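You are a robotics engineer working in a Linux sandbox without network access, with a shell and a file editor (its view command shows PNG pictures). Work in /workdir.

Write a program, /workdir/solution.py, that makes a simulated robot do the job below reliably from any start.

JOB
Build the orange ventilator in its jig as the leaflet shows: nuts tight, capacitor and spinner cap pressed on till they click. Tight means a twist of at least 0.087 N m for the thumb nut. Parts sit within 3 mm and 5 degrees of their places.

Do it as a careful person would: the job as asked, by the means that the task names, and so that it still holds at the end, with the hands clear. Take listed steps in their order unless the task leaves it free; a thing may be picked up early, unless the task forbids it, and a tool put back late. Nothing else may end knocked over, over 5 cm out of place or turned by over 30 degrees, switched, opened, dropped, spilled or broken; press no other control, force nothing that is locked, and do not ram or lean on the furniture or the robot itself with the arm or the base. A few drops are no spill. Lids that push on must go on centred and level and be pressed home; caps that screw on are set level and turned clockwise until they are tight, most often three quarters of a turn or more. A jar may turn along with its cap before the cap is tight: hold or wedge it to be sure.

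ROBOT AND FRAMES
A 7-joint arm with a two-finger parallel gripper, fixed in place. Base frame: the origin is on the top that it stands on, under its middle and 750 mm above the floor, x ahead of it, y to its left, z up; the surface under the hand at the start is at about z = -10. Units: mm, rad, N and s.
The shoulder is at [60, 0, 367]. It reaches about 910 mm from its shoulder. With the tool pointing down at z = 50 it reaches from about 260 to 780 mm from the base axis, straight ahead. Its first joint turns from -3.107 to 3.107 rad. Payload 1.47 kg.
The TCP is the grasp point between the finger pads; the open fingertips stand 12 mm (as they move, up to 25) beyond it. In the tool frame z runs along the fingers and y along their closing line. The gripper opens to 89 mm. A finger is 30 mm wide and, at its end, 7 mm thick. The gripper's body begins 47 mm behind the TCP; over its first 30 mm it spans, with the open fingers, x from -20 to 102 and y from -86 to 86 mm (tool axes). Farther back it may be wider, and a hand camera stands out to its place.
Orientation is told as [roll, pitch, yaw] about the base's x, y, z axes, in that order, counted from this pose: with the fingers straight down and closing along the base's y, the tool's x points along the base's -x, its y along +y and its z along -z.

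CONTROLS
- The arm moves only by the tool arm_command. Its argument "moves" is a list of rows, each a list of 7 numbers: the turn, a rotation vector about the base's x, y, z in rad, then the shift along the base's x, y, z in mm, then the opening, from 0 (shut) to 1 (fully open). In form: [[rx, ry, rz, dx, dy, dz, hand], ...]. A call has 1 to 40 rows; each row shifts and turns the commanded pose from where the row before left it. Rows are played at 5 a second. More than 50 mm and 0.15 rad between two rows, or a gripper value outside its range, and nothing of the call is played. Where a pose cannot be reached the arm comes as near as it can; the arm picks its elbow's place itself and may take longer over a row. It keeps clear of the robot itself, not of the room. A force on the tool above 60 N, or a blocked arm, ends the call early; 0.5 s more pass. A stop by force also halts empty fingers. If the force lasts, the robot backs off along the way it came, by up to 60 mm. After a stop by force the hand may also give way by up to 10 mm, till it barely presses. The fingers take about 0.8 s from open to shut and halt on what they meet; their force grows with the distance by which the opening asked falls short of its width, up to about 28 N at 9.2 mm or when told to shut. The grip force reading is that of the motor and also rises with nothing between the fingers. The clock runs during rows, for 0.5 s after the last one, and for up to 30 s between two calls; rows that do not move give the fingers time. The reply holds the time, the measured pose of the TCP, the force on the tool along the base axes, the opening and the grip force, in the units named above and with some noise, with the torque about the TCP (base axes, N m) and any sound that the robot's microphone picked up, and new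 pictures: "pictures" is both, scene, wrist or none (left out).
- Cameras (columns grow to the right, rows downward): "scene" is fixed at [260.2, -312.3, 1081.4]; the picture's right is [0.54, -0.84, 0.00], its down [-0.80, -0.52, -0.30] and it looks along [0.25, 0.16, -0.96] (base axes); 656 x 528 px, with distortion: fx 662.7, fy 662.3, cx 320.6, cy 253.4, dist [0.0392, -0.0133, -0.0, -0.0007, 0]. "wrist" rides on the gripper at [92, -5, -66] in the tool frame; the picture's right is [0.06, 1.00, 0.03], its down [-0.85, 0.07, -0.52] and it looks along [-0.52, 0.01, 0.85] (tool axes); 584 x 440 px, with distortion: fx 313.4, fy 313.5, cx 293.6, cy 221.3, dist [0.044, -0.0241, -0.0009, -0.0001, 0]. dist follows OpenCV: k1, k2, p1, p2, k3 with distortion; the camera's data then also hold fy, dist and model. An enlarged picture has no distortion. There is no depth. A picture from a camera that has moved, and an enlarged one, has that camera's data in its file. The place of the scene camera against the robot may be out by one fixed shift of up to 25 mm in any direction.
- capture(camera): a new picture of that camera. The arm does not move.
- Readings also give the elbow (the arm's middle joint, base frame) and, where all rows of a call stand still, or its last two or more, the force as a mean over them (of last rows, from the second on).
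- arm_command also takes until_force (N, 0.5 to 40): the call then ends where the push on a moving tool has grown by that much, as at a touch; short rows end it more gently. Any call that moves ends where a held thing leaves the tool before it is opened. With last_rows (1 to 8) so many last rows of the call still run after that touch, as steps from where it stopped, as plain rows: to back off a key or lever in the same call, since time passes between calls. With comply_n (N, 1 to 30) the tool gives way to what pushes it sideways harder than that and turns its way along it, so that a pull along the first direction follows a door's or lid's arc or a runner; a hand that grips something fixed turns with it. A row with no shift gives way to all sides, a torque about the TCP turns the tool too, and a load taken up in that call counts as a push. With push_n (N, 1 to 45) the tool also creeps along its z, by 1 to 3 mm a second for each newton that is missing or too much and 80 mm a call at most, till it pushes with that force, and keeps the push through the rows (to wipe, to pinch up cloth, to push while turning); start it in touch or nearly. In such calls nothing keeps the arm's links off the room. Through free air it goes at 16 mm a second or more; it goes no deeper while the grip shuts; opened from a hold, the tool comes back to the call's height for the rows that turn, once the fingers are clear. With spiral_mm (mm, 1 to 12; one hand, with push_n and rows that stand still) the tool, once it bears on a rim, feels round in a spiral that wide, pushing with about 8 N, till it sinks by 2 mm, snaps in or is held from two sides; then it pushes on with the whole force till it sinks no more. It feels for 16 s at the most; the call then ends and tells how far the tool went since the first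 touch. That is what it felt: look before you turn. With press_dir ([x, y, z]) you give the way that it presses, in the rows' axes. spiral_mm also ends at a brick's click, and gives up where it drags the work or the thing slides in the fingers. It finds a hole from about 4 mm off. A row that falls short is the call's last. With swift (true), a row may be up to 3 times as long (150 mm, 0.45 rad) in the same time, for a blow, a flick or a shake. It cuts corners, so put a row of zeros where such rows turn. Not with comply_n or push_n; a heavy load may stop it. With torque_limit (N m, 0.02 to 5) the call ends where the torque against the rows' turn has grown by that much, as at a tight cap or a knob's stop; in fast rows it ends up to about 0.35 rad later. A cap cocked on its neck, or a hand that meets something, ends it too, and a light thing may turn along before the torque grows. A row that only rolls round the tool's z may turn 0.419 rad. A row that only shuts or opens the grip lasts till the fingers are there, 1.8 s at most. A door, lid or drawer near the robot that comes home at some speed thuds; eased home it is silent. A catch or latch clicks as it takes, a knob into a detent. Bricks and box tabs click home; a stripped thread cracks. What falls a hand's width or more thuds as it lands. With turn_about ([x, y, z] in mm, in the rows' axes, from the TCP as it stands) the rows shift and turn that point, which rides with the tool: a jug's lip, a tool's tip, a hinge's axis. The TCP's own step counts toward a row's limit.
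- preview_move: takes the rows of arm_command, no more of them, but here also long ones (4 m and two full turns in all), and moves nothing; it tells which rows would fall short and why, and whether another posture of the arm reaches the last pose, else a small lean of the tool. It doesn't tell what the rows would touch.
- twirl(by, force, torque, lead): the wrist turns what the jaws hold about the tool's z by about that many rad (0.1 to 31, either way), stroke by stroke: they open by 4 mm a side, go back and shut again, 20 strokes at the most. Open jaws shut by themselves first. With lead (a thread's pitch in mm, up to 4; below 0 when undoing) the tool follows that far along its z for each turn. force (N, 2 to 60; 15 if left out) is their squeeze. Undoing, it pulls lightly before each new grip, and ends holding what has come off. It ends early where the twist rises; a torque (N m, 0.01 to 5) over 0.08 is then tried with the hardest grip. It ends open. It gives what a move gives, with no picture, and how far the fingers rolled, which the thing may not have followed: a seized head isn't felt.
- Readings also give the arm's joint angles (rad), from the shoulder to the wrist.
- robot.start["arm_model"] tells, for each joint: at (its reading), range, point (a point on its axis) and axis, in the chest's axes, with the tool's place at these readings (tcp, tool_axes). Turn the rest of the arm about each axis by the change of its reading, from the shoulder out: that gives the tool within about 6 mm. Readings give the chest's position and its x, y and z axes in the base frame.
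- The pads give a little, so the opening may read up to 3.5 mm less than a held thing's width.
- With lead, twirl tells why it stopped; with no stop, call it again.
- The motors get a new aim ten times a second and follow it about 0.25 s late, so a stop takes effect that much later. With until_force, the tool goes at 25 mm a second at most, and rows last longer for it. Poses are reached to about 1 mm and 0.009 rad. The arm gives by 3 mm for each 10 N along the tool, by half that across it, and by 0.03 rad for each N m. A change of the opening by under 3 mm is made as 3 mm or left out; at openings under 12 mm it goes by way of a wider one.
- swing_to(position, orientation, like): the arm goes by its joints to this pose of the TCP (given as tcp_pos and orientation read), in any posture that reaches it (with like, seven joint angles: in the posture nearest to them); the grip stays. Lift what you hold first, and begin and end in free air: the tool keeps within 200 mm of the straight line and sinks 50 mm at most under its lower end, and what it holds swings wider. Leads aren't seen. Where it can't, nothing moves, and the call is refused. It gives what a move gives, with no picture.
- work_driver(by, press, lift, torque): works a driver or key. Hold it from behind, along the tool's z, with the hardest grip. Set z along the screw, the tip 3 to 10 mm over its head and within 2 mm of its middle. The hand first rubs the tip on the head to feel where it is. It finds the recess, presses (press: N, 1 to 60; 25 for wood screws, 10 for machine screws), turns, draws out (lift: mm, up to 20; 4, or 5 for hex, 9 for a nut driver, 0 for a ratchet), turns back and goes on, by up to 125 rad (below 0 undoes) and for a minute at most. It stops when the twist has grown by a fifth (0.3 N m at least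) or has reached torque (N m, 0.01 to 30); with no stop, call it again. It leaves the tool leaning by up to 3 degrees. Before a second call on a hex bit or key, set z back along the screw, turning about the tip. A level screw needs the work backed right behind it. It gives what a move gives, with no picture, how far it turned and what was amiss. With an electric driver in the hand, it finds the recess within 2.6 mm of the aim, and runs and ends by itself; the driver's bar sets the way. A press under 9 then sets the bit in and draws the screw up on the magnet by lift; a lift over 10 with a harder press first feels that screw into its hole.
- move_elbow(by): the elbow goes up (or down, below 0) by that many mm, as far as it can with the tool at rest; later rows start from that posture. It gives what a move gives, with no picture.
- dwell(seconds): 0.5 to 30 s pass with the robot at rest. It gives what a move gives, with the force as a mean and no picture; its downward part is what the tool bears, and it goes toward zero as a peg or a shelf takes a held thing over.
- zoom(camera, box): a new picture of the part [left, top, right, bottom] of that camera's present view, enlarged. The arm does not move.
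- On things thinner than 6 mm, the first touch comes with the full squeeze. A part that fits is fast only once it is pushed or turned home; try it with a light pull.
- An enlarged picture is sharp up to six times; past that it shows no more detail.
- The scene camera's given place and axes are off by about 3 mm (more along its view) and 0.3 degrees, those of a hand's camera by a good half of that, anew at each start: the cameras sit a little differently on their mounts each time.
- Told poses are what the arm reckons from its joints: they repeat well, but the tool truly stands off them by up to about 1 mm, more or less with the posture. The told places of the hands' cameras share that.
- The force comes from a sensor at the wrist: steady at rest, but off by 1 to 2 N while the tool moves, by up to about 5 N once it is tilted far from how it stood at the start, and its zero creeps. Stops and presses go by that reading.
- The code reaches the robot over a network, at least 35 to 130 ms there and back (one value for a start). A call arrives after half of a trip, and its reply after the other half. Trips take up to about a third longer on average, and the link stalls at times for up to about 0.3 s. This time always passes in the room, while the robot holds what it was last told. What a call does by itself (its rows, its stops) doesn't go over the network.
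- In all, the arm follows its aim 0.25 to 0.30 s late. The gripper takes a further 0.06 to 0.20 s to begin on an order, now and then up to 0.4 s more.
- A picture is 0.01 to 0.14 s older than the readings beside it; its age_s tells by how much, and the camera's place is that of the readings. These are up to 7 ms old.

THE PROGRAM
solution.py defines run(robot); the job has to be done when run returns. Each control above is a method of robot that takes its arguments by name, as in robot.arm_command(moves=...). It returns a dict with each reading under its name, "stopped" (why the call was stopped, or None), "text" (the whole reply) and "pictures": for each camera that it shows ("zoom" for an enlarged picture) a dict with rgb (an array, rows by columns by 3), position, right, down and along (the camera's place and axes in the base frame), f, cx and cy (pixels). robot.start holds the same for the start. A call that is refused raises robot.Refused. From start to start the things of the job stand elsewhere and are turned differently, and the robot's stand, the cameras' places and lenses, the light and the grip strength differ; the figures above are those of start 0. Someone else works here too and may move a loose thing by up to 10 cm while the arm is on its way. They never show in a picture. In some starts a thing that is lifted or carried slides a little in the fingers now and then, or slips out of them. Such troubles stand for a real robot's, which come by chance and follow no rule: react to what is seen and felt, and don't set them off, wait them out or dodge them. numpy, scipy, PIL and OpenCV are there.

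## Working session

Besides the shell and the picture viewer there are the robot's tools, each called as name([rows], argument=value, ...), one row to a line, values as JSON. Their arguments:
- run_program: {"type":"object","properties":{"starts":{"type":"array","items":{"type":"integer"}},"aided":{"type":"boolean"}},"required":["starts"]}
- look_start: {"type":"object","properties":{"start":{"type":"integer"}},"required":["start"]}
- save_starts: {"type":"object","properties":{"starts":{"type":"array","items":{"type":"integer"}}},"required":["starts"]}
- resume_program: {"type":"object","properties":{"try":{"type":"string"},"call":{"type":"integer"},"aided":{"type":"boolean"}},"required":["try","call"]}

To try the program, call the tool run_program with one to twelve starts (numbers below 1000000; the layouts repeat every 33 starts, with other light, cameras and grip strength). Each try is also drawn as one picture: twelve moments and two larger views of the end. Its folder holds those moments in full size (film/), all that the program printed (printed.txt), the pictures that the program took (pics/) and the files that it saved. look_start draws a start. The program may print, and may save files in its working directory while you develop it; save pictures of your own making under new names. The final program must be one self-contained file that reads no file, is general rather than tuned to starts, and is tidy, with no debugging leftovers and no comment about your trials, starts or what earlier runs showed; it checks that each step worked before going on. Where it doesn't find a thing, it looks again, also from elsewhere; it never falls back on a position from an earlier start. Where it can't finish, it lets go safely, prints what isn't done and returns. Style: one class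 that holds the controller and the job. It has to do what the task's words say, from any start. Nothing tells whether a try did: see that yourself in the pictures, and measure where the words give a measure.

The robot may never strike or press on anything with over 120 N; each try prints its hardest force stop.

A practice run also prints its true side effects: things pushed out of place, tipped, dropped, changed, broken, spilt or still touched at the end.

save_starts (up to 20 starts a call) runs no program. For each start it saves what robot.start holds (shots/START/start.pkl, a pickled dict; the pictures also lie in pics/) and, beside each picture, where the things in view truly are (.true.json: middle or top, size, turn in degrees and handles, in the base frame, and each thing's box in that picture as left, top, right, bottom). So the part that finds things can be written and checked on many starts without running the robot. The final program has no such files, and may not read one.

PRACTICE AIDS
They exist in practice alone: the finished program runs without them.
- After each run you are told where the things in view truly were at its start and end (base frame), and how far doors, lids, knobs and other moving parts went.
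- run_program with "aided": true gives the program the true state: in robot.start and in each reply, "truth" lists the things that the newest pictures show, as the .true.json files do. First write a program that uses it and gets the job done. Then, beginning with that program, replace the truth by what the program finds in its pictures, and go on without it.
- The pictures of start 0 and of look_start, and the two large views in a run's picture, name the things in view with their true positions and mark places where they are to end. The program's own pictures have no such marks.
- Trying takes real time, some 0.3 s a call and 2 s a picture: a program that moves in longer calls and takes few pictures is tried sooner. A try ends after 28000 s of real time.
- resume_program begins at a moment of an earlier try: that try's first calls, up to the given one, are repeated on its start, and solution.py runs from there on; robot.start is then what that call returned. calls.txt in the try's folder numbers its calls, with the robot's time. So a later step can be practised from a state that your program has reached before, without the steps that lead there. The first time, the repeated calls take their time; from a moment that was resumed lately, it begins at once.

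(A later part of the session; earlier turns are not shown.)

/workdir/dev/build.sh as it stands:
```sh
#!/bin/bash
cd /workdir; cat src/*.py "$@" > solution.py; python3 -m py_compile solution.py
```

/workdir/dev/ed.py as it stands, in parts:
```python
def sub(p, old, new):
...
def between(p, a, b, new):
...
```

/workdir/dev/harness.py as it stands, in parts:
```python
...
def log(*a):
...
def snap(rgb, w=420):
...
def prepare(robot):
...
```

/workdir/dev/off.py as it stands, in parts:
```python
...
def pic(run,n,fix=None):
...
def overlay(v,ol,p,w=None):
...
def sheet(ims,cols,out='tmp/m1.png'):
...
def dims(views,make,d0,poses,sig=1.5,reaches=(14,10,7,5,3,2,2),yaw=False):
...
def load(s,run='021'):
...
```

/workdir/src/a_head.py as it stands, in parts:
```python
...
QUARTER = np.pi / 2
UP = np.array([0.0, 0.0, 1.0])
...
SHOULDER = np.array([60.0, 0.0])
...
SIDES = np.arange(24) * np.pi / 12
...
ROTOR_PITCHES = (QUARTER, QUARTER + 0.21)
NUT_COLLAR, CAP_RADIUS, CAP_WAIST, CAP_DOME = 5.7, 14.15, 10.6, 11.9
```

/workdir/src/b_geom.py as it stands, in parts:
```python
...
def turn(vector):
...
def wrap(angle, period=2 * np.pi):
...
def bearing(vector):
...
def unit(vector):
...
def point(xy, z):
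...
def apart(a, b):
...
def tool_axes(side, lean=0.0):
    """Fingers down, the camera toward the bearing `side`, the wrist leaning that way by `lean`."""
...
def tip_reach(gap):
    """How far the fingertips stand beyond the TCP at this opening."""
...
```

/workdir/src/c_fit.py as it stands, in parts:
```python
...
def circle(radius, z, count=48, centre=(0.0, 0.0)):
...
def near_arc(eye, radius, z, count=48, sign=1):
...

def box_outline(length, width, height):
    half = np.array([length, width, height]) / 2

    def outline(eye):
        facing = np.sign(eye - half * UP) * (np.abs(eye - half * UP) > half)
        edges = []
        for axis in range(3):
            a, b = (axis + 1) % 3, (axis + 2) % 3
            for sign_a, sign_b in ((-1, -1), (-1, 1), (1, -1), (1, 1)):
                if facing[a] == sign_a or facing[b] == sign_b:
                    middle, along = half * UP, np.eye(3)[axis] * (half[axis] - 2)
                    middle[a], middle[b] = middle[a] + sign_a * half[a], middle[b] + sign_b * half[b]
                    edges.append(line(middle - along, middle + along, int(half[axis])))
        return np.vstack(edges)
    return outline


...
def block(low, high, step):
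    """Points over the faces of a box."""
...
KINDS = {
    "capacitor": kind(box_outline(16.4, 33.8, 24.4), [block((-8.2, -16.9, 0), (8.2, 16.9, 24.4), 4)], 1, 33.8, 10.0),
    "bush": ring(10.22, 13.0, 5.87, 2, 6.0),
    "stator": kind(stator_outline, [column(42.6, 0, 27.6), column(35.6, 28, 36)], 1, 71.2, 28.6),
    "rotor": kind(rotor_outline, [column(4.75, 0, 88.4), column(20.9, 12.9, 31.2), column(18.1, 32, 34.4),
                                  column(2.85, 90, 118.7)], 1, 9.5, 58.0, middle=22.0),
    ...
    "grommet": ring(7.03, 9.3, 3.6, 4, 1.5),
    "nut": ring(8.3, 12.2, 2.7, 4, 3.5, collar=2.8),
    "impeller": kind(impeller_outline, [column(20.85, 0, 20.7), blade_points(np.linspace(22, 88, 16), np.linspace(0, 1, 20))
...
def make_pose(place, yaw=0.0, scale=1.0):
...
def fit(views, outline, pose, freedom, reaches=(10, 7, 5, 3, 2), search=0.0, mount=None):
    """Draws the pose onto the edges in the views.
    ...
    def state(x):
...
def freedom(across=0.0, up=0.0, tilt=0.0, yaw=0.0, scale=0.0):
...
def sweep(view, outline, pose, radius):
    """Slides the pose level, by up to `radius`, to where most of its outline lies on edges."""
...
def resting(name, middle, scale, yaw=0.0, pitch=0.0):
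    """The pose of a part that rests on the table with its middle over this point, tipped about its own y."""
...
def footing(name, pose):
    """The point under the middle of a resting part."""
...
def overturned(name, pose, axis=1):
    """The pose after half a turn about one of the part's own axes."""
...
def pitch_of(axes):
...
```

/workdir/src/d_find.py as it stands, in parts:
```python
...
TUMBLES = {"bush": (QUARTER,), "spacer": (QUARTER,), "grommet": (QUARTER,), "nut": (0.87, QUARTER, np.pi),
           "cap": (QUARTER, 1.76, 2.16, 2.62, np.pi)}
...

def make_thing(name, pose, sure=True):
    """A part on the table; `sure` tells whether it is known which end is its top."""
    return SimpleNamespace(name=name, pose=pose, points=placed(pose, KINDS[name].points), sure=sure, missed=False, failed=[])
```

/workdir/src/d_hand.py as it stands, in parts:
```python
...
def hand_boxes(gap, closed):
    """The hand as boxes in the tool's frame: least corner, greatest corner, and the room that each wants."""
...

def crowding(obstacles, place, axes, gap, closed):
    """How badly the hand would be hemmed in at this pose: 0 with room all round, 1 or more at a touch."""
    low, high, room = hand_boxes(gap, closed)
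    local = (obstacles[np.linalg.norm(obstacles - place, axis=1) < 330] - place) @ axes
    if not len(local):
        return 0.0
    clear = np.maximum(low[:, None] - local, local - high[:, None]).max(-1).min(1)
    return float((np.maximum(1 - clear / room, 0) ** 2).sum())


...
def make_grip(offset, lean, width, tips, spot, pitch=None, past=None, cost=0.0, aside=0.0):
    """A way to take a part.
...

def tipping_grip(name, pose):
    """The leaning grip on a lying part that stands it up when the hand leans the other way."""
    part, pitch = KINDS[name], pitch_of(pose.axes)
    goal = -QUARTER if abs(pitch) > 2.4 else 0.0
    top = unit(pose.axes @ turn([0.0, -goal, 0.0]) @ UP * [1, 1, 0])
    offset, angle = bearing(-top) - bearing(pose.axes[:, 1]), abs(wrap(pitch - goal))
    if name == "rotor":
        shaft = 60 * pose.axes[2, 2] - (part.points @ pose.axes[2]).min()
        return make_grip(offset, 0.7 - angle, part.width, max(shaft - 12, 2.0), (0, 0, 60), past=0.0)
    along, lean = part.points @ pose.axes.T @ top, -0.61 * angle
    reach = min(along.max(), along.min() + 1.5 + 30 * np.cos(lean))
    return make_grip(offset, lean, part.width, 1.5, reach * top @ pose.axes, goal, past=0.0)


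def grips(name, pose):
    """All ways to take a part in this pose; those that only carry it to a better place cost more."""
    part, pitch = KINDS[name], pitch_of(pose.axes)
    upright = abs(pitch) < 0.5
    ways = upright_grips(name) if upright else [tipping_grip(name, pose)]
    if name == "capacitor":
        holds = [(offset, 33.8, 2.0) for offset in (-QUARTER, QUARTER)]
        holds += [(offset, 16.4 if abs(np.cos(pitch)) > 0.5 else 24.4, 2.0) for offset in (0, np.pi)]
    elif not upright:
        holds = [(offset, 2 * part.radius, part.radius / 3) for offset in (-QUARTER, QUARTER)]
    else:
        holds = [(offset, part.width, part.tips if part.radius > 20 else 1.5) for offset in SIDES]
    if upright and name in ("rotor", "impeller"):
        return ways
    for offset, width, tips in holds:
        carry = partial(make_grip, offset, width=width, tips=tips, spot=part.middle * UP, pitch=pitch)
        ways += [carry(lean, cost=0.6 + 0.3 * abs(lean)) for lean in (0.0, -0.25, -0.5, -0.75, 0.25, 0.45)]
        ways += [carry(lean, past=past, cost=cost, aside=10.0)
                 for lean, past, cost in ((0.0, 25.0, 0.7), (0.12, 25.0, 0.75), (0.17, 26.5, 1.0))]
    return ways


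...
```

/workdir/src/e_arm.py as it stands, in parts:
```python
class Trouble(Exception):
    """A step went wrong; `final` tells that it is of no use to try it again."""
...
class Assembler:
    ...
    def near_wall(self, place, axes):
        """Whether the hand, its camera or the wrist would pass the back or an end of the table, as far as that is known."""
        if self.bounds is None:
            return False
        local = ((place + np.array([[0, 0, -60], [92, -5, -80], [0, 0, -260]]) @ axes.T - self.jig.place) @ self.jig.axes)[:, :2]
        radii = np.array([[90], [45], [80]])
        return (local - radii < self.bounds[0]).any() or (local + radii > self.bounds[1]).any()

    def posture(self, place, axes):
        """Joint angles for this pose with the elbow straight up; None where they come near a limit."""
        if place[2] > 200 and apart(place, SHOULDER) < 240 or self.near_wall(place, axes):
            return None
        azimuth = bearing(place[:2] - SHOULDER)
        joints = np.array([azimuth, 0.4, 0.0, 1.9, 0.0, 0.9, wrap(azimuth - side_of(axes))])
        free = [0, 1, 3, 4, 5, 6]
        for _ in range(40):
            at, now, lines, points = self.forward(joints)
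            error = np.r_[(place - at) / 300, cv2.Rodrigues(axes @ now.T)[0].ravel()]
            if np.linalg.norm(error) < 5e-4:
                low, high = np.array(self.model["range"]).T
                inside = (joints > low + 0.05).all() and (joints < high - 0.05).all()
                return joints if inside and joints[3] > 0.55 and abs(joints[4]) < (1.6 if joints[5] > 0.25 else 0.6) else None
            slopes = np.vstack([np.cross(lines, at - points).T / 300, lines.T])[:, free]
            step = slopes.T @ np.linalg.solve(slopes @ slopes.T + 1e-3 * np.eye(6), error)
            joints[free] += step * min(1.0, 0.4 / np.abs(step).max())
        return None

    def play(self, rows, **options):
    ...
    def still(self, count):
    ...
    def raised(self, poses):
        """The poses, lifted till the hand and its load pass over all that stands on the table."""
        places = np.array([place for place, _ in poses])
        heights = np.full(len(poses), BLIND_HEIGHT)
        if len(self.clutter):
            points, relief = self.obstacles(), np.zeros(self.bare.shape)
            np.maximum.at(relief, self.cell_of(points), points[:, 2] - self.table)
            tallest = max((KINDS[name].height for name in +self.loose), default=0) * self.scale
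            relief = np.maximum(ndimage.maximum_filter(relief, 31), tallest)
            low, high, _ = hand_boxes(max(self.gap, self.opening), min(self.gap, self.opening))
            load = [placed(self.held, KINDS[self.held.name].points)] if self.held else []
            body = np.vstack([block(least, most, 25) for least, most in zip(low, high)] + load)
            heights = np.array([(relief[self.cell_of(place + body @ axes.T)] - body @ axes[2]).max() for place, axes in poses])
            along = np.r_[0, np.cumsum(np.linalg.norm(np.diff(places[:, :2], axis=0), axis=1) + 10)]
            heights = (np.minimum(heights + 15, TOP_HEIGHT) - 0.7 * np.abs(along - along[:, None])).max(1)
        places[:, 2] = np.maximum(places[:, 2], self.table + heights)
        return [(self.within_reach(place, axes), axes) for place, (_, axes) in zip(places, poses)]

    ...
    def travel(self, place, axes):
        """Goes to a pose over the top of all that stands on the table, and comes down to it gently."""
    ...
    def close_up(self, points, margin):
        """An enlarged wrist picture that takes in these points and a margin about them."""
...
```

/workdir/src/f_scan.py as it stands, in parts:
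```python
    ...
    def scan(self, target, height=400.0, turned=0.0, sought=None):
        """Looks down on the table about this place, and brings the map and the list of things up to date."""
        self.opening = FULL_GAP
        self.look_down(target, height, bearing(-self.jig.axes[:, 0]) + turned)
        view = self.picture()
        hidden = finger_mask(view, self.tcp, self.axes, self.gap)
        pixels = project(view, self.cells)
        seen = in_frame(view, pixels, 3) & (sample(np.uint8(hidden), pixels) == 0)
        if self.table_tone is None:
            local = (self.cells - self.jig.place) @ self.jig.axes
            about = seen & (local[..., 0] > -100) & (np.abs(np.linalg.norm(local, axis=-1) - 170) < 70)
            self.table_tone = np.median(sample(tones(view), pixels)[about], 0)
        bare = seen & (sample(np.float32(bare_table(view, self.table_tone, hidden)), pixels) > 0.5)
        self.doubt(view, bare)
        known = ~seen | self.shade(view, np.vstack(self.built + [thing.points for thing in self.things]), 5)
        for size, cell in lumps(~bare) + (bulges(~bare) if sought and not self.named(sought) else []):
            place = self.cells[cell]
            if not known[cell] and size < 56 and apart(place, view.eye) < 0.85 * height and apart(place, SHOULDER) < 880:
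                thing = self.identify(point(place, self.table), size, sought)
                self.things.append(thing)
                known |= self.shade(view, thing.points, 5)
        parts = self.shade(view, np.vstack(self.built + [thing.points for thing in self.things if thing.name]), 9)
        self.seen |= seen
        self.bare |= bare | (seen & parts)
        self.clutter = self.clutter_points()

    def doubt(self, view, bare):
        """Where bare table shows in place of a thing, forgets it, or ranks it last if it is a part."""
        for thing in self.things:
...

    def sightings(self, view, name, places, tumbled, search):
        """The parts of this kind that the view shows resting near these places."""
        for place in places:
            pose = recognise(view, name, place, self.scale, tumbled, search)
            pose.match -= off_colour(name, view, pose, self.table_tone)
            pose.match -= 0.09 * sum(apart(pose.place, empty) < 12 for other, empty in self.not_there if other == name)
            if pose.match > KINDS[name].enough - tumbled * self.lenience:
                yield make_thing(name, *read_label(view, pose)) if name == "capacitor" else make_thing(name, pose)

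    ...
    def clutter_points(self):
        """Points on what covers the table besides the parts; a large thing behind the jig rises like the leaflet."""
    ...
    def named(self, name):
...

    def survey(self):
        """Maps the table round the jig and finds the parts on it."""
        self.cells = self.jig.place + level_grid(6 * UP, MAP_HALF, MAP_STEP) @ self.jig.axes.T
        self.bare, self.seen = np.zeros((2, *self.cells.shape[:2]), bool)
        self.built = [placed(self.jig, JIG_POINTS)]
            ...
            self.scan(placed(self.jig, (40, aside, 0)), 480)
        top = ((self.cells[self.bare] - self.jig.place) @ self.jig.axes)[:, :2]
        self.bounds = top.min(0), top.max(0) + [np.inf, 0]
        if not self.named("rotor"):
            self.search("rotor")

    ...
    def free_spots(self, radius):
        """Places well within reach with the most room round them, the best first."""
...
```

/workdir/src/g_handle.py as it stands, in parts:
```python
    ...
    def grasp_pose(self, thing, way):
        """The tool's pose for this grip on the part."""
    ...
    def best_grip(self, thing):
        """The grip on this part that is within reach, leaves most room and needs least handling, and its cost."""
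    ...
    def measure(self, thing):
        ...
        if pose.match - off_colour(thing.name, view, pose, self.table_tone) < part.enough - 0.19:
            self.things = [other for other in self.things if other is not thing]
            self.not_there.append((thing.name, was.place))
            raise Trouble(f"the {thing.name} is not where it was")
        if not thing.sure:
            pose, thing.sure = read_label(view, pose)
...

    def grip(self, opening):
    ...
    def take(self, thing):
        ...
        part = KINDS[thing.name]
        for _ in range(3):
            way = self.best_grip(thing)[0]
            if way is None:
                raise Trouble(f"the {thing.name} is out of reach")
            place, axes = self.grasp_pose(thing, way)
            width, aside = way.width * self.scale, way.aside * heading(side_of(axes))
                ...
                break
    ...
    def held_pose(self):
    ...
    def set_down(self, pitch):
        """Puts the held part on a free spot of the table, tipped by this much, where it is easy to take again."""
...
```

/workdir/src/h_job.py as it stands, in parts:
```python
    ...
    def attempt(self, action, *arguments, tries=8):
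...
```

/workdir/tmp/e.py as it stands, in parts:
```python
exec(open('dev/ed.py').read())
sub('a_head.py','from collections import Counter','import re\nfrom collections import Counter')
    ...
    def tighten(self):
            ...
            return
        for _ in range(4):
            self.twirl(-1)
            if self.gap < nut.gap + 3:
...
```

```bash
cd /workdir && python3 - <<'P'
exec(open('/workdir/dev/off.py').read())
R=pickle.load(open('/workdir/tmp/meas.pkl','rb'))
def make(r,h,cr,ch,b):
    return lambda eye: np.vstack([near_arc(eye,r,h,60),circle(r,ch,60),circle(b,0,30),circle(cr,0,50)])
V=[];P=[]
for r in R:
    if (r['run'],r['f']) in [('046_start34',58),('046_start35',17),('046_start38',51),('046_start47',14),('046_start47',22),('046_start50',28)]:
        V.append(pic(r['run'],r['k'],r['fix'])); P.append(fit([V[-1]],KINDS['nut'].outline,overturned('nut',make_pose(r['place'],0,r['scale'])),freedom(across=3),search=10))
ims=dims(V,make,[8.3,12.2,5.7,2.8,3.7],P,reaches=(7,5,3,2,2))
sheet([i[40:240,90:290] for i in ims]+[overlay(v,KINDS['nut'].outline,p,380)[40:240,90:290] for v,p in zip(V,P)],6)
P
```

```text
dims [ 8.4  12.15  6.07  3.09  3.63] shifts [-0.1 -0.1 -0.  -0.   0.  -0.  -0.2 -0.2 -0.  -0.  -0.1 -0.  -0.  -0.1  0.  -0.  -0.1  0. ] inliers 0.86
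```

View /workdir/tmp/m1.png

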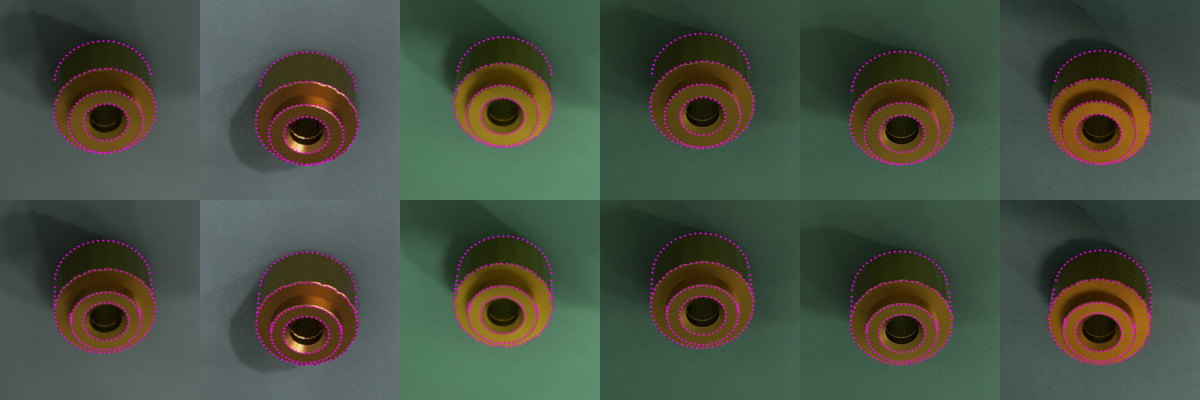

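```bash
cd /workdir && sed -i 's/= 5.7, 14.15/= 5.95, 14.15/' src/a_head.py && sed -i 's/ring(8.3, 12.2, 2.7, 4, 3.5, collar=2.8)/ring(8.35, 12.15, 2.68, 4, 3.5, collar=2.9)/' src/c_fit.py && python3 - <<'P'
exec(open('/workdir/dev/off.py').read())
R=pickle.load(open('/workdir/tmp/meas.pkl','rb'))
D=[]
for r in R:
    if r['name']!='nut' or abs(r['place'][2]-r['table'])>.5 or r['m']<.45: continue
    v=pic(r['run'],r['k'],r['fix']); p=make_pose(r['place'],0,r['scale']); ol=KINDS['nut'].outline
    F=[fit([v],ol,q,freedom(across=3,yaw=.1,scale=.02),search=10) for q in (p,overturned('nut',p))]
    col=lambda eye: circle(NUT_COLLAR,0,50)
    q=overturned('nut',F[0])
    D.append((r['tilt'] if r['tilt'] is not None else -1,F[0].match,F[1].match-F[0].match,sweep(v,col,q,0).match,fit([v],col,q,freedom(across=.2),(3,2)).match))
D=np.array(D); np.set_printoptions(linewidth=220)
for t in (0,-1,180):
    X=D[np.abs(D[:,0]-t)<.5]
    for k in (1,2,3,4): print(t,k,np.sort(X[:,k]) if t else np.percentile(X[:,k],[0,3,50,97,100]))
P
```

```text
0 1 [0.61 0.69 0.82 0.91 0.96]
0 2 [-0.51 -0.44 -0.23 -0.08 -0.02]
0 3 [0.05 0.05 0.14 0.24 0.27]
0 4 [0.   0.   0.46 0.7  0.8 ]
-1 1 [0.62 0.64 0.64 0.65 0.65 0.68 0.7  0.7  0.71 0.72 0.74 0.75 0.75 0.77 0.8  0.8  0.81 0.81 0.82 0.84 0.84 0.88]
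-1 2 [-0.39 -0.38 -0.31 -0.27 -0.25 -0.24 -0.2  -0.17 -0.08 -0.07 -0.04 -0.03 -0.01 -0.01  0.    0.01  0.01  0.03  0.03  0.03  0.11  0.19]
-1 3 [0.04 0.07 0.11 0.12 0.12 0.13 0.14 0.15 0.36 0.36 0.4  0.41 0.41 0.41 0.41 0.42 0.42 0.43 0.44 0.5  0.52 0.57]
-1 4 [0.   0.   0.22 0.26 0.32 0.38 0.42 0.44 0.46 0.52 0.54 0.58 0.6  0.64 0.66 0.68 0.72 0.74 0.74 0.78 0.8  0.8 ]
180 1 [0.61 0.65 0.68 0.69 0.72 0.76 0.77]
180 2 [-0.06  0.06  0.07  0.08  0.1   0.1   0.16]
180 3 [0.38 0.43 0.44 0.45 0.47 0.47 0.58]
180 4 [0.56 0.66 0.68 0.74 0.76 0.78 0.82]
```

```bash
cd /workdir && python3 - <<'P'
exec(open('/workdir/dev/off.py').read())
R=pickle.load(open('/workdir/tmp/meas.pkl','rb'))
D=[]
for r in R:
    if r['name']!='nut' or abs(r['place'][2]-r['table'])>.5 or r['m']<.45: continue
    v=pic(r['run'],r['k'],r['fix']); p=make_pose(r['place'],0,r['scale']); ol=KINDS['nut'].outline
    F=[fit([v],ol,q,freedom(across=3,yaw=.1,scale=.02),search=10) for q in (p,overturned('nut',p))]
    q=overturned('nut',F[0])
    D.append([sweep(v,c,x,0).match for x in (q,F[1]) for c in (lambda eye: circle(NUT_COLLAR,0,50),lambda eye: near_arc(eye,NUT_COLLAR,0,50),lambda eye: np.vstack([near_arc(eye,NUT_COLLAR,0,50),near_arc(eye,NUT_COLLAR,2.9,50)]),lambda eye: np.vstack([circle(NUT_COLLAR,0,50),circle(3.65,0,20)]))])
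D=np.array(D); f=D[:,0]>.32
print(D[~f].max(0),np.percentile(D[~f],95,axis=0)); print(D[f].min(0),np.median(D[f],0))
P
```

```text
[0.27 0.32 0.38 0.26 0.47 0.36 0.24 0.37] [0.23 0.26 0.33 0.24 0.42 0.28 0.23 0.34]
[0.36 0.39 0.36 0.37 0.53 0.53 0.51 0.53] [0.43 0.53 0.43 0.44 0.7  0.8  0.64 0.69]
```

```bash
cd /workdir && python3 - <<'P'
exec(open('dev/ed.py').read())
sub('a_head.py','NUT_COLLAR, CAP_RADIUS, CAP_WAIST, CAP_DOME = 5.95, 14.15, 10.6, 11.9\n','COLLAR_RADIUS, COLLAR_HEIGHT = 5.95, 2.9\nCAP_RADIUS, CAP_WAIST, CAP_DOME = 14.15, 10.6, 11.9\n')
s=open('src/c_fit.py').read().replace('NUT_COLLAR','COLLAR_RADIUS').replace('collar=2.9','collar=COLLAR_HEIGHT'); open('src/c_fit.py','w').write(s)
sub('c_fit.py','''def box_outline''','''def collar_outline(eye):
    return np.vstack([near_arc(eye, COLLAR_RADIUS, z) for z in (0.0, COLLAR_HEIGHT)])


def box_outline''')
sub('d_find.py','''def make_thing''','''def read_collar(view, pose):
    """The pose of a nut that stands on end and is seen aslant: upside down if its collar shows."""
    if abs(pose.axes[2, 2]) < 0.9 or unit(view.eye - pose.place)[2] > 0.97:
        return pose
    poses = [pose, fit([view], KINDS["nut"].outline, overturned("nut", pose), freedom(across=3, scale=0.02), search=5)]
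    upside_down, upright = sorted(poses, key=lambda either: either.axes[2, 2])
    return upside_down if sweep(view, collar_outline, upside_down, 0).match > 0.37 else upright


def make_thing''')
sub('g_handle.py','''            self.things = [other for other in self.things if other is not thing]
            self.not_there.append((thing.name, was.place))
            raise Trouble(f"the {thing.name} is not where it was")
''','''            self.dismiss(thing)
            raise Trouble(f"the {thing.name} is not where it was")
        if thing.name == "nut":
            pose = read_collar(view, pose)
''')
sub('g_handle.py','''            if way is None:
''','''            if way is None:
                self.dismiss(thing)
''')
sub('g_handle.py','''        for _ in range(3):
            way = self.best_grip(thing)[0]''','''        for _ in range(4):
            way = self.best_grip(thing)[0]''')
sub('f_scan.py','''    def sightings(''','''    def dismiss(self, thing):
        """Forgets what was taken for a part; it takes a better match to find one in that place again."""
        self.things = [other for other in self.things if other is not thing]
        self.not_there.append((thing.name, footing(thing.name, thing.pose)))

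    def sightings(''')
sub('f_scan.py','sum(apart(pose.place, empty) < 12 for other','sum(apart(footing(name, pose), empty) < 12 for other')
sub('f_scan.py','''        top = ((self.cells[self.bare] - self.jig.place) @ self.jig.axes)[:, :2]
        self.bounds = top.min(0), top.max(0) + [np.inf, 0]
        if not self.named("rotor"):''','''        self.find_bounds()
        for name in TUMBLES:
            found = sorted(self.named(name), key=lambda thing: -thing.pose.match)
            if len(found) >= self.loose[name] and found[self.loose[name] - 1].pose.match > 0.75:
                for thing in found[self.loose[name]:]:
                    thing.name = None
                self.not_there += [(name, thing.points.mean(0)) for thing in self.named(None)]
        if not self.named("rotor"):''')
sub('f_scan.py','''    def survey(self):
        """Maps the table round the jig and finds the parts on it."""''','''    def find_bounds(self):
        top = ((self.cells[self.bare] - self.jig.place) @ self.jig.axes)[:, :2]
        self.bounds = top.min(0), top.max(0) + [np.inf, 0]

    def survey(self):
        """Maps the table round the jig and finds the parts on it; where all of a kind are there, the rest are none."""''')
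sub('f_scan.py','''        self.clutter = self.clutter_points()
''','''        self.clutter = self.clutter_points()
        if self.bounds is not None:
            self.find_bounds()
''')
between('e_arm.py','''        local = ((place + np.array([[0, 0, -60]''','''    def posture''','''        local = ((place + HAND_CORNERS @ axes.T - self.jig.place) @ self.jig.axes)[:, :2]
        room = np.maximum(6, -0.12 * HAND_CORNERS[:, 2:])
        return (local - room < self.bounds[0]).any() or (local + room > self.bounds[1]).any()

''')
sub('d_hand.py','''def crowding(''','''def hand_points(gap, closed, step):
    return np.vstack([block(low, high, step) for low, high, _ in zip(*hand_boxes(gap, closed))])


HAND_CORNERS = hand_points(70.0, 10.0, 500)


def crowding(''')
sub('e_arm.py','''            low, high, _ = hand_boxes(max(self.gap, self.opening), min(self.gap, self.opening))
''','')
sub('e_arm.py','''np.vstack([block(least, most, 25) for least, most in zip(low, high)] + load)''','''np.vstack([hand_points(max(self.gap, self.opening), min(self.gap, self.opening), 25)] + load)''')
between('d_hand.py','def tipping_grip','def grips','''def tipping_grip(name, pose):
    """The leaning grip on a fallen part that stands it up, or lays it on its side, when the hand leans the other way."""
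    part, pitch = KINDS[name], pitch_of(pose.axes)
    goal = 0.0 if abs(pitch) < 2.0 else QUARTER if 0 < pitch < 2.9 else -QUARTER
    top = unit(pose.axes @ turn([0.0, -goal, 0.0]) @ UP * [1, 1, 0])
    offset, angle = bearing(-top) - bearing(pose.axes[:, 1]), abs(wrap(pitch - goal))
    spot = (60.0 if name == "rotor" else part.middle) * UP
    height = ((spot - part.points) @ pose.axes[2]).max()
    if name == "rotor":
        return make_grip(offset, 0.7 - angle, part.width, max(height - 12, 2.0), spot, past=0.0)
    lean = 0.61 * angle
    reach = ((part.points - spot) @ pose.axes.T @ top).min() + 1.5 + 30 * np.cos(lean)
    if name != "capacitor":
        reach = min(reach, (height - 1.5) / np.tan(lean))
    return make_grip(offset, -lean, part.width, 1.5, spot, goal, past=reach)


''')
sub('d_hand.py','''        holds = [(offset, 2 * part.radius, part.radius / 3) for offset in (-QUARTER, QUARTER)]
''','''        holds = [(offset, 2 * part.radius, part.radius / 3) for offset in (SIDES if abs(pitch) > 2.9 else SIDES[6::12])]
        holds += [(offset, part.height, 1.5) for offset in (0, np.pi) if name in TUMBLES and abs(np.cos(pitch)) < 0.2]
''')
P
python3 - <<'P'
exec(open('/workdir/dev/off.py').read())
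a=state('046_start47',0); a.things=[]
a.robot.preview_move=lambda **k:{'text':''}
for name,ps in list(TUMBLES.items())+[('capacitor',(-QUARTER,QUARTER,np.pi)),('rotor',ROTOR_PITCHES)]:
    for p in ps:
        th=make_thing(name,resting(name,point((450,-30),a.table),1,1.0,p)); w=tipping_grip(name,th.pose); pl,ax=a.grasp_pose(th,w)
        tip=tip_reach(w.width); C=[((pl+ax@[x,0,tip])-th.pose.place)@th.pose.axes for x in (-15,15)]
        z=np.interp(0,*zip(*sorted((c[0],c[2]) for c in C)))
        g=turn([0,w.pitch or 0,0]); low=min(c@g[2] for c in C)-(KINDS[name].points@g[2]).min()
        print(name,round(p,2),'lean',round(w.lean,2),'goal',w.pitch,'edge crosses axis z',round(z,1),'corner over table after',round(low,1))
P
```

```text
bush 1.57 lean -0.96 goal 0.0 edge crosses axis z 6.5 corner over table after -4.8
spacer 1.57 lean -0.96 goal 0.0 edge crosses axis z 5.7 corner over table after -6.9
grommet 1.57 lean -0.96 goal 0.0 edge crosses axis z 4.7 corner over table after -9.0
nut 0.87 lean -0.53 goal 0.0 edge crosses axis z 7.6 corner over table after 2.7
nut 1.57 lean -0.96 goal 0.0 edge crosses axis z 7.6 corner over table after -5.1
nut 3.14 lean -0.96 goal -1.5707963267948966 edge crosses axis z 7.5 corner over table after -7.0
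cap 1.57 lean -0.96 goal 0.0 edge crosses axis z 9.0 corner over table after 0.5
cap 1.76 lean -1.07 goal 0.0 edge crosses axis z 6.1 corner over table after -3.4
cap 2.16 lean -0.36 goal 1.5707963267948966 edge crosses axis z 28.0 corner over table after 4.5
cap 2.62 lean -0.64 goal 1.5707963267948966 edge crosses axis z 20.4 corner over table after 3.7
cap 3.14 lean -0.96 goal -1.5707963267948966 edge crosses axis z 14.5 corner over table after 1.5
capacitor -1.57 lean -0.96 goal 0.0 edge crosses axis z 14.0 corner over table after 1.4
capacitor 1.57 lean -0.96 goal 0.0 edge crosses axis z 14.0 corner over table after 1.4
capacitor 3.14 lean -0.96 goal -1.5707963267948966 edge crosses axis z 8.0 corner over table after 1.4
rotor 1.57 lean -0.87 goal None edge crosses axis z 50.1 corner over table after 40.7
rotor 1.78 lean -1.08 goal None edge crosses axis z 52.7 corner over table after 43.2
```

```bash
cd /workdir && cat > dev/t3.py <<'P'
@guarded
def run(robot):
    a = prepare(robot); rng = np.random.default_rng(int(abs(a.jig.place[0] * 100)))
    for name in ['cap', 'nut', 'cap', 'nut', 'grommet', 'cap', 'nut', 'spacer', 'bush', 'capacitor']:
        log('== STEP', name, name)
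        try:
            a.attempt(a.fetch, name)
            spot = min(a.free_spots(14), key=lambda s: apart(s, a.jig.place)); h = rng.uniform(45, 100)
            a.travel(spot + h * UP, tool_axes(bearing(spot[:2] - SHOULDER) + np.pi + rng.uniform(-.5, .5), rng.uniform(0.3, 0.7)))
            a.held = None; a.last_met[name] = spot; a.grip(60.0); a.play(a.still(5))
            n0 = a.robot.n; seen = []
            take = a.take
            def spy(thing):
                p = round(np.degrees(pitch_of(thing.pose.axes)))
                try: return take(thing)
                finally: seen.append(f"{p}>{np.degrees(pitch_of(thing.pose.axes)):.0f}")
            a.take = spy
            others = a.named(name)
            for t in others: t.name = 'stator'
            try: a.attempt(a.fetch, name, tries=4)
            finally:
                del a.take
                for t in others: t.name = name
            n = snap(a.close_up(a.held_pose().place, 25).rgb)
            print(name, f'h{h:.0f}', ' '.join(seen), 'calls', n0, a.robot.n - n0, f'f{n}')
            a.set_down(0.0)
        except Trouble as t:
            print(name, 'FAILED', t, a.robot.n); a.attempt(a.recover)
P
dev/build.sh dev/harness.py dev/t3.py
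```

```text
(no output)
```

run_program(starts=[33,36,38,41,48,49], aided=true)

```text
start 33: the program ran to its end; ended at 2200 s after 1053 calls; force stops 0; side effects: none; picture: runs/047_start33/film.png
truly, at the start (base frame, mm): bronze bush middle [294.0, 6.0, -3.0], turned 50.0 degrees; bronze bush middle [681.0, -26.0, -3.0], turned 5.0 degrees; wound stator middle [475.0, 120.0, 8.0], turned 86.0 degrees; motor rotor middle [261.0, -202.0, 50.0], turned -95.0 degrees; nylon spacer middle [652.0, -394.0, -4.0], turned 11.0 degrees; front shell middle [354.0, 224.0, 13.0], turned -21.0 degrees; black grommet middle [579.0, -163.0, -5.0], turned -67.0 degrees; black grommet middle [545.0, -299.0, -5.0], turned -1.0 degrees; black grommet middle [354.0, 6.0, -5.0], turned 175.0 degrees; black grommet middle [722.0, -329.0, -5.0], turned -127.0 degrees; fan impeller middle [719.0, -179.0, 1.0], turned 163.0 degrees; thumb nut middle [532.0, -201.0, -4.0], turned 122.0 degrees; thumb nut middle [426.0, 39.0, -4.0], turned 177.0 degrees; thumb nut middle [644.0, -461.0, -4.0], turned -41.0 degrees; thumb nut middle [388.0, -72.0, -4.0], turned 114.0 degrees; run capacitor middle [396.0, -21.0, -1.0], turned -69.0 degrees
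truly, at the end (base frame, mm): 
Trying again: the cap was not made out.
Trying again: the cap is not where it was.
cap h92 0>90 90>90 90>150 150>-0 150>90 90>150 90>101 101>101 0>-0 calls 77 216 f41
nut h51 90>90 0>-0 calls 336 34 f56
cap h76 0>-0 calls 393 22 f63
nut h86 90>90 90>90 0>-0 calls 440 52 f77
grommet h59 0>-0 0>-0 calls 517 45 f86
cap h92 180>180 180>180 -90>101 0>-0 calls 587 77 f102
nut h49 90>90 90>90 0>-0 calls 687 56 f118
spacer h100 90>90 0>-0 calls 766 38 f127
bush h69 90>90 90>90 0>-0 calls 833 57 f139
capacitor h70 0>-180 -180>-180 -90>-90 0>-0 calls 953 94 f161

start 36: the program ran to its end; ended at 1345 s after 725 calls; force stops 0; side effects: none; picture: runs/047_start36/film.png
truly, at the start (base frame, mm): bronze bush middle [428.0, -226.0, 3.0], turned -41.0 degrees; bronze bush middle [594.0, -240.0, 3.0], turned 41.0 degrees; wound stator middle [261.0, 201.0, 14.0], turned 70.0 degrees; motor rotor middle [359.0, -5.0, 56.0], turned 95.0 degrees; nylon spacer middle [571.0, -341.0, 2.0], turned -157.0 degrees; front shell middle [475.0, 61.0, 20.0], turned 42.0 degrees; black grommet middle [277.0, -147.0, 1.0], turned 93.0 degrees; black grommet middle [643.0, -243.0, 1.0], turned -59.0 degrees; black grommet middle [632.0, -325.0, 1.0], turned 20.0 degrees; black grommet middle [519.0, -240.0, 1.0], turned 29.0 degrees; fan impeller middle [732.0, -184.0, 7.0], turned -49.0 degrees; thumb nut middle [432.0, -307.0, 3.0], turned 157.0 degrees; thumb nut middle [380.0, -162.0, 3.0], turned -173.0 degrees; thumb nut middle [224.0, -32.0, 3.0], turned 177.0 degrees; thumb nut middle [546.0, -417.0, 3.0], turned -92.0 degrees; run capacitor middle [335.0, -214.0, 5.0], turned -6.0 degrees
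truly, at the end (base frame, mm): bronze bush middle [345.0, 343.0, 3.0], turned -114.0 degrees; wound stator middle [261.0, 201.0, 14.0], turned 70.0 degrees; front shell middle [475.0, 61.0, 20.0], turned 42.0 degrees; black grommet middle [277.0, -147.0, 1.0], turned 93.0 degrees; black grommet middle [643.0, -243.0, 1.0], turned -59.0 degrees; black grommet middle [631.0, -325.0, 1.0], turned 20.0 degrees; black grommet middle [323.0, -334.0, 1.0], turned 12.0 degrees; fan impeller middle [732.0, -184.0, 7.0], turned -49.0 degrees; thumb nut middle [432.0, -307.0, 3.0], turned 157.0 degrees; thumb nut middle [224.0, -32.0, 3.0], turned 177.0 degrees; thumb nut middle [446.0, 263.0, 3.0], turned 24.0 degrees; run capacitor middle [521.0, -282.0, 9.0], turned -152.0 degrees; spinner cap middle [409.0, -413.0, 8.0], turned -143.0 degrees; rear shell middle [519.0, -112.0, 54.0], turned -41.0 degrees; ring choke middle [796.0, -345.0, 4.0], turned 17.0 degrees; fuse carrier middle [843.0, -448.0, 5.0], turned -52.0 degrees
cap h97 0>-0 calls 74 20 f8
nut h50 0>-0 calls 120 19 f16
cap h90 0>-0 calls 162 19 f22
Trying again: the nut slipped out of the fingers.
nut h62 90>90 90>90 0>-0 calls 206 67 f35
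grommet h86 90>90 0>-0 calls 299 38 f44
cap h49 90>90 0>-0 calls 361 39 f53
nut h94 90>90 90>90 0>-0 calls 424 60 f69
Trying again: the spacer slipped out of the fingers.
Trying again: the spacer is out of reach.
Trying again: the spacer is out of reach.
spacer FAILED the spacer is out of reach 579
bush h49 0>-0 calls 599 19 f79
capacitor h51 -90>-90 -90>-90 0>-0 calls 663 56 f94

start 38: the program ran to its end; ended at 3014 s after 1604 calls; force stops 0; side effects: none; picture: runs/047_start38/film.png
truly, at the start (base frame, mm): bronze bush middle [624.0, -392.0, 1.0], turned -141.0 degrees; bronze bush middle [301.0, -256.0, 1.0], turned 38.0 degrees; wound stator middle [505.0, 47.0, 13.0], turned 131.0 degrees; motor rotor middle [222.0, 46.0, 53.0], turned 55.0 degrees; nylon spacer middle [395.0, -232.0, 1.0], turned 28.0 degrees; front shell middle [435.0, -45.0, 18.0], turned -56.0 degrees; black grommet middle [763.0, -315.0, 0.0], turned 17.0 degrees; black grommet middle [319.0, -200.0, 0.0], turned -137.0 degrees; black grommet middle [333.0, 4.0, 0.0], turned 53.0 degrees; black grommet middle [434.0, -273.0, 0.0], turned 57.0 degrees; fan impeller middle [668.0, -256.0, 5.0], turned -33.0 degrees; thumb nut middle [560.0, -351.0, 1.0], turned 169.0 degrees; thumb nut middle [473.0, -520.0, 1.0], turned -98.0 degrees; thumb nut middle [555.0, -320.0, 1.0], turned 29.0 degrees; thumb nut middle [279.0, 125.0, 1.0], turned 119.0 degrees; run capacitor middle [266.0, -86.0, 3.0], turned -59.0 degrees
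truly, at the end (base frame, mm): bronze bush middle [350.0, -454.0, 1.0], turned -57.0 degrees; bronze bush middle [301.0, -256.0, 1.0], turned 38.0 degrees; wound stator middle [505.0, 47.0, 13.0], turned 131.0 degrees; motor rotor middle [222.0, 46.0, 53.0], turned 55.0 degrees; nylon spacer middle [262.0, 298.0, 1.0], turned -120.0 degrees; front shell middle [435.0, -45.0, 18.0], turned -56.0 degrees; black grommet middle [763.0, -315.0, 0.0], turned 17.0 degrees; black grommet middle [319.0, -200.0, 0.0], turned -137.0 degrees; black grommet middle [333.0, 4.0, 0.0], turned 53.0 degrees; black grommet middle [302.0, -370.0, 1.0], turned -149.0 degrees; fan impeller middle [668.0, -256.0, 5.0], turned -33.0 degrees; thumb nut middle [560.0, -351.0, 1.0], turned 169.0 degrees; thumb nut middle [386.0, 322.0, 1.0], turned -34.0 degrees; thumb nut middle [555.0, -320.0, 1.0], turned 29.0 degrees; thumb nut middle [279.0, 125.0, 1.0], turned 119.0 degrees; run capacitor middle [344.0, 219.0, 3.0], turned -29.0 degrees
Trying again: the fingers did not close on the cap.
cap h75 0>-0 0>-0 calls 82 32 f9
nut h54 0>-0 calls 139 19 f17
cap h76 0>-0 calls 186 20 f23
nut h48 0>-0 calls 234 20 f31
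Trying again: the fingers did not close on the grommet.
Trying again: the fingers did not close on the grommet.
Trying again: the fingers did not close on the grommet.
grommet FAILED the fingers did not close on the grommet 367
Trying again: the cap is not where it was.
cap h60 150>90 0>150 90>90 0>-0 calls 386 168 f62
nut h99 0>180 180>180 -90>90 90>90 0>-0 calls 578 101 f86
spacer h99 90>90 90>90 0>-0 calls 704 58 f99
bush h46 90>90 0>-0 calls 787 37 f108
Trying again: the capacitor could not be taken as it has to be.
Trying again: the capacitor could not be taken as it has to be.
Trying again: the capacitor could not be taken as it has to be.
Trying again: the capacitor could not be taken as it has to be.
Trying again: the capacitor could not be taken as it has to be.
Trying again: the capacitor could not be taken as it has to be.
Trying again: the capacitor could not be taken as it has to be.
capacitor FAILED the capacitor could not be taken as it has to be 1603

start 41: the program ran to its end; ended at 2167 s after 1149 calls; force stops 0; side effects: none; picture: runs/047_start41/film.png
truly, at the start (base frame, mm): bronze bush middle [389.0, 134.0, 0.0], turned -103.0 degrees; bronze bush middle [648.0, 105.0, 0.0], turned -39.0 degrees; wound stator middle [358.0, 209.0, 11.0], turned -16.0 degrees; motor rotor middle [271.0, 407.0, 14.0], turned -5.0 degrees; nylon spacer middle [220.0, 180.0, -1.0], turned 128.0 degrees; front shell middle [389.0, 330.0, 17.0], turned -5.0 degrees; black grommet middle [811.0, 37.0, -2.0], turned 148.0 degrees; black grommet middle [516.0, 65.0, -2.0], turned 165.0 degrees; black grommet middle [599.0, 211.0, -2.0], turned -156.0 degrees; black grommet middle [623.0, -28.0, -2.0], turned -173.0 degrees; fan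 impeller middle [752.0, 269.0, 3.0], turned -14.0 degrees; thumb nut middle [717.0, -1.0, -1.0], turned -20.0 degrees; thumb nut middle [681.0, 93.0, -1.0], turned 163.0 degrees; thumb nut middle [649.0, 142.0, -1.0], turned 1.0 degrees; thumb nut middle [279.0, 56.0, -1.0], turned 28.0 degrees; run capacitor middle [457.0, 81.0, 2.0], turned -1.0 degrees
truly, at the end (base frame, mm): bronze bush middle [389.0, 134.0, 0.0], turned -103.0 degrees; bronze bush middle [153.0, 478.0, 0.0], turned 155.0 degrees; wound stator middle [358.0, 209.0, 11.0], turned -16.0 degrees; motor rotor middle [271.0, 407.0, 14.0], turned -5.0 degrees; nylon spacer middle [562.0, -115.0, -1.0], turned 145.0 degrees; front shell middle [389.0, 330.0, 17.0], turned -5.0 degrees; black grommet middle [108.0, 358.0, -2.0], turned -95.0 degrees; black grommet middle [516.0, 65.0, -2.0], turned 165.0 degrees; black grommet middle [599.0, 211.0, -2.0], turned -156.0 degrees; black grommet middle [644.0, -11.0, -2.0], turned -175.0 degrees; fan impeller middle [752.0, 269.0, 3.0], turned -14.0 degrees; thumb nut middle [717.0, -1.0, -1.0], turned -20.0 degrees; thumb nut middle [681.0, 93.0, -1.0], turned 163.0 degrees; thumb nut middle [474.0, -53.0, -1.0], turned -112.0 degrees; thumb nut middle [279.0, 56.0, -1.0], turned 28.0 degrees; run capacitor middle [420.0, 35.0, 5.0], turned 106.0 degrees
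Trying again: the cap is not where it was.
Trying again: the fingers met something over the cap.
Trying again: the cap is not where it was.
cap FAILED the cap is not where it was 361
nut h92 90>90 90>90 0>-0 calls 381 58 f26
cap FAILED no cap was found 559
nut h76 50>50 50>50 0>-0 calls 580 53 f42
grommet h88 90>90 90>90 0>-0 calls 676 65 f57
cap FAILED no cap was found 860
nut h85 0>180 -90>-0 calls 877 45 f71
spacer h65 90>90 90>90 0>-0 calls 948 54 f83
bush h61 0>-0 calls 1028 18 f89
capacitor h89 -90>-90 -90>-90 0>-0 calls 1089 54 f105

start 48: the program ran to its end; ended at 2720 s after 1325 calls; force stops 0; side effects: none; picture: runs/047_start48/film.png
truly, at the start (base frame, mm): bronze bush middle [412.0, 177.0, 5.0], turned -102.0 degrees; bronze bush middle [268.0, 215.0, 5.0], turned 60.0 degrees; wound stator middle [412.0, 314.0, 17.0], turned 55.0 degrees; motor rotor middle [551.0, 430.0, 59.0], turned 2.0 degrees; nylon spacer middle [482.0, 364.0, 4.0], turned -162.0 degrees; front shell middle [707.0, 305.0, 22.0], turned -39.0 degrees; black grommet middle [458.0, 203.0, 3.0], turned 43.0 degrees; black grommet middle [260.0, 139.0, 3.0], turned 166.0 degrees; black grommet middle [613.0, 454.0, 3.0], turned -89.0 degrees; black grommet middle [521.0, 346.0, 3.0], turned 103.0 degrees; fan impeller middle [504.0, -3.0, 9.0], turned 61.0 degrees; thumb nut middle [704.0, 117.0, 5.0], turned -62.0 degrees; thumb nut middle [653.0, 434.0, 5.0], turned -60.0 degrees; thumb nut middle [318.0, 240.0, 5.0], turned -147.0 degrees; thumb nut middle [642.0, 348.0, 5.0], turned 120.0 degrees; run capacitor middle [382.0, 140.0, 7.0], turned -117.0 degrees
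truly, at the end (base frame, mm): bronze bush middle [426.0, 208.0, 5.0], turned 88.0 degrees; bronze bush middle [268.0, 215.0, 5.0], turned 60.0 degrees; wound stator middle [412.0, 314.0, 17.0], turned 55.0 degrees; motor rotor middle [551.0, 430.0, 59.0], turned 2.0 degrees; nylon spacer middle [479.0, 143.0, 4.0], turned 163.0 degrees; front shell middle [707.0, 305.0, 22.0], turned -39.0 degrees; black grommet middle [347.0, 223.0, 3.0], turned -136.0 degrees; black grommet middle [260.0, 139.0, 3.0], turned 166.0 degrees; black grommet middle [613.0, 454.0, 3.0], turned -89.0 degrees; black grommet middle [521.0, 346.0, 3.0], turned 103.0 degrees; fan impeller middle [504.0, -3.0, 9.0], turned 61.0 degrees; thumb nut middle [560.0, 147.0, 7.0], turned -41.0 degrees; thumb nut middle [653.0, 434.0, 5.0], turned -60.0 degrees; thumb nut middle [360.0, 445.0, 5.0], turned 157.0 degrees; thumb nut middle [642.0, 348.0, 5.0], turned 120.0 degrees; run capacitor middle [403.0, 107.0, 11.0], turned -40.0 degrees
cap h68 101>101 101>101 0>-0 calls 83 56 f14
Trying again: the fingers did not close on the nut.
Trying again: the fingers did not close on the nut.
Trying again: the fingers did not close on the nut.
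nut FAILED the nut was not made out 256
Trying again: the cap could not be taken as it has to be.
Trying again: the cap could not be taken as it has to be.
Trying again: the cap could not be taken as it has to be.
cap FAILED the cap could not be taken as it has to be 670
nut h80 0>-0 calls 690 19 f108
Trying again: the grommet could not be taken as it has to be.
grommet h93 90>90 90>90 0>90 90>90 0>90 90>90 0>90 90>90 0>-0 calls 734 181 f141
cap h81 90>101 101>90 0>-0 calls 973 59 f161
nut h49 0>-0 calls 1056 18 f169
spacer h91 90>90 90>90 0>-0 calls 1100 58 f181
bush h54 0>-0 calls 1182 18 f187
capacitor h47 -90>-90 -90>-90 0>-0 calls 1261 56 f206

start 49: the program ran to its end; ended at 2163 s after 1058 calls; force stops 0; side effects: none; picture: runs/047_start49/film.png
truly, at the start (base frame, mm): bronze bush middle [275.0, 77.0, 1.0], turned 9.0 degrees; bronze bush middle [404.0, -232.0, 1.0], turned -151.0 degrees; wound stator middle [238.0, -52.0, 12.0], turned 136.0 degrees; motor rotor middle [361.0, -69.0, 53.0], turned -61.0 degrees; nylon spacer middle [340.0, -214.0, 0.0], turned 9.0 degrees; front shell middle [419.0, 39.0, 17.0], turned -33.0 degrees; black grommet middle [580.0, -6.0, -1.0], turned -177.0 degrees; black grommet middle [592.0, -40.0, -1.0], turned -34.0 degrees; black grommet middle [416.0, -134.0, -1.0], turned 22.0 degrees; black grommet middle [539.0, -466.0, -1.0], turned -85.0 degrees; fan impeller middle [683.0, -209.0, 5.0], turned 63.0 degrees; thumb nut middle [438.0, -264.0, 0.0], turned 33.0 degrees; thumb nut middle [424.0, -320.0, 0.0], turned 161.0 degrees; thumb nut middle [469.0, -221.0, 0.0], turned 83.0 degrees; thumb nut middle [568.0, -397.0, 0.0], turned 111.0 degrees; run capacitor middle [252.0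, 232.0, 3.0], turned -172.0 degrees
truly, at the end (base frame, mm): 
Trying again: the arm did not get where it was sent.
Trying again: the arm did not get where it was sent.
Trying again: the arm did not get where it was sent.
cap FAILED the arm did not get where it was sent 123
Trying again: the nut slipped out of the fingers.
nut FAILED no nut was found 295
Trying again: the cap is not where it was.
Trying again: the arm did not get where it was sent.
Trying again: the arm did not get where it was sent.
Trying again: the fingers met something over the cap.
cap FAILED the cap slipped out of the fingers 434
nut h53 50>50 0>-0 calls 454 36 f42
grommet h74 90>90 90>90 90>90 0>90 90>90 0>-0 calls 514 111 f64
Trying again: the cap was not made out.
Trying again: the cap was not made out.
cap h71 0>-0 calls 727 22 f84
Trying again: the nut slipped out of the fingers.
nut h71 50>50 50>50 90>90 90>90 0>-0 calls 774 96 f103
spacer h55 0>-0 calls 894 20 f109
bush h52 0>-0 calls 942 21 f115
capacitor h54 0>-0 calls 1028 22 f128
```

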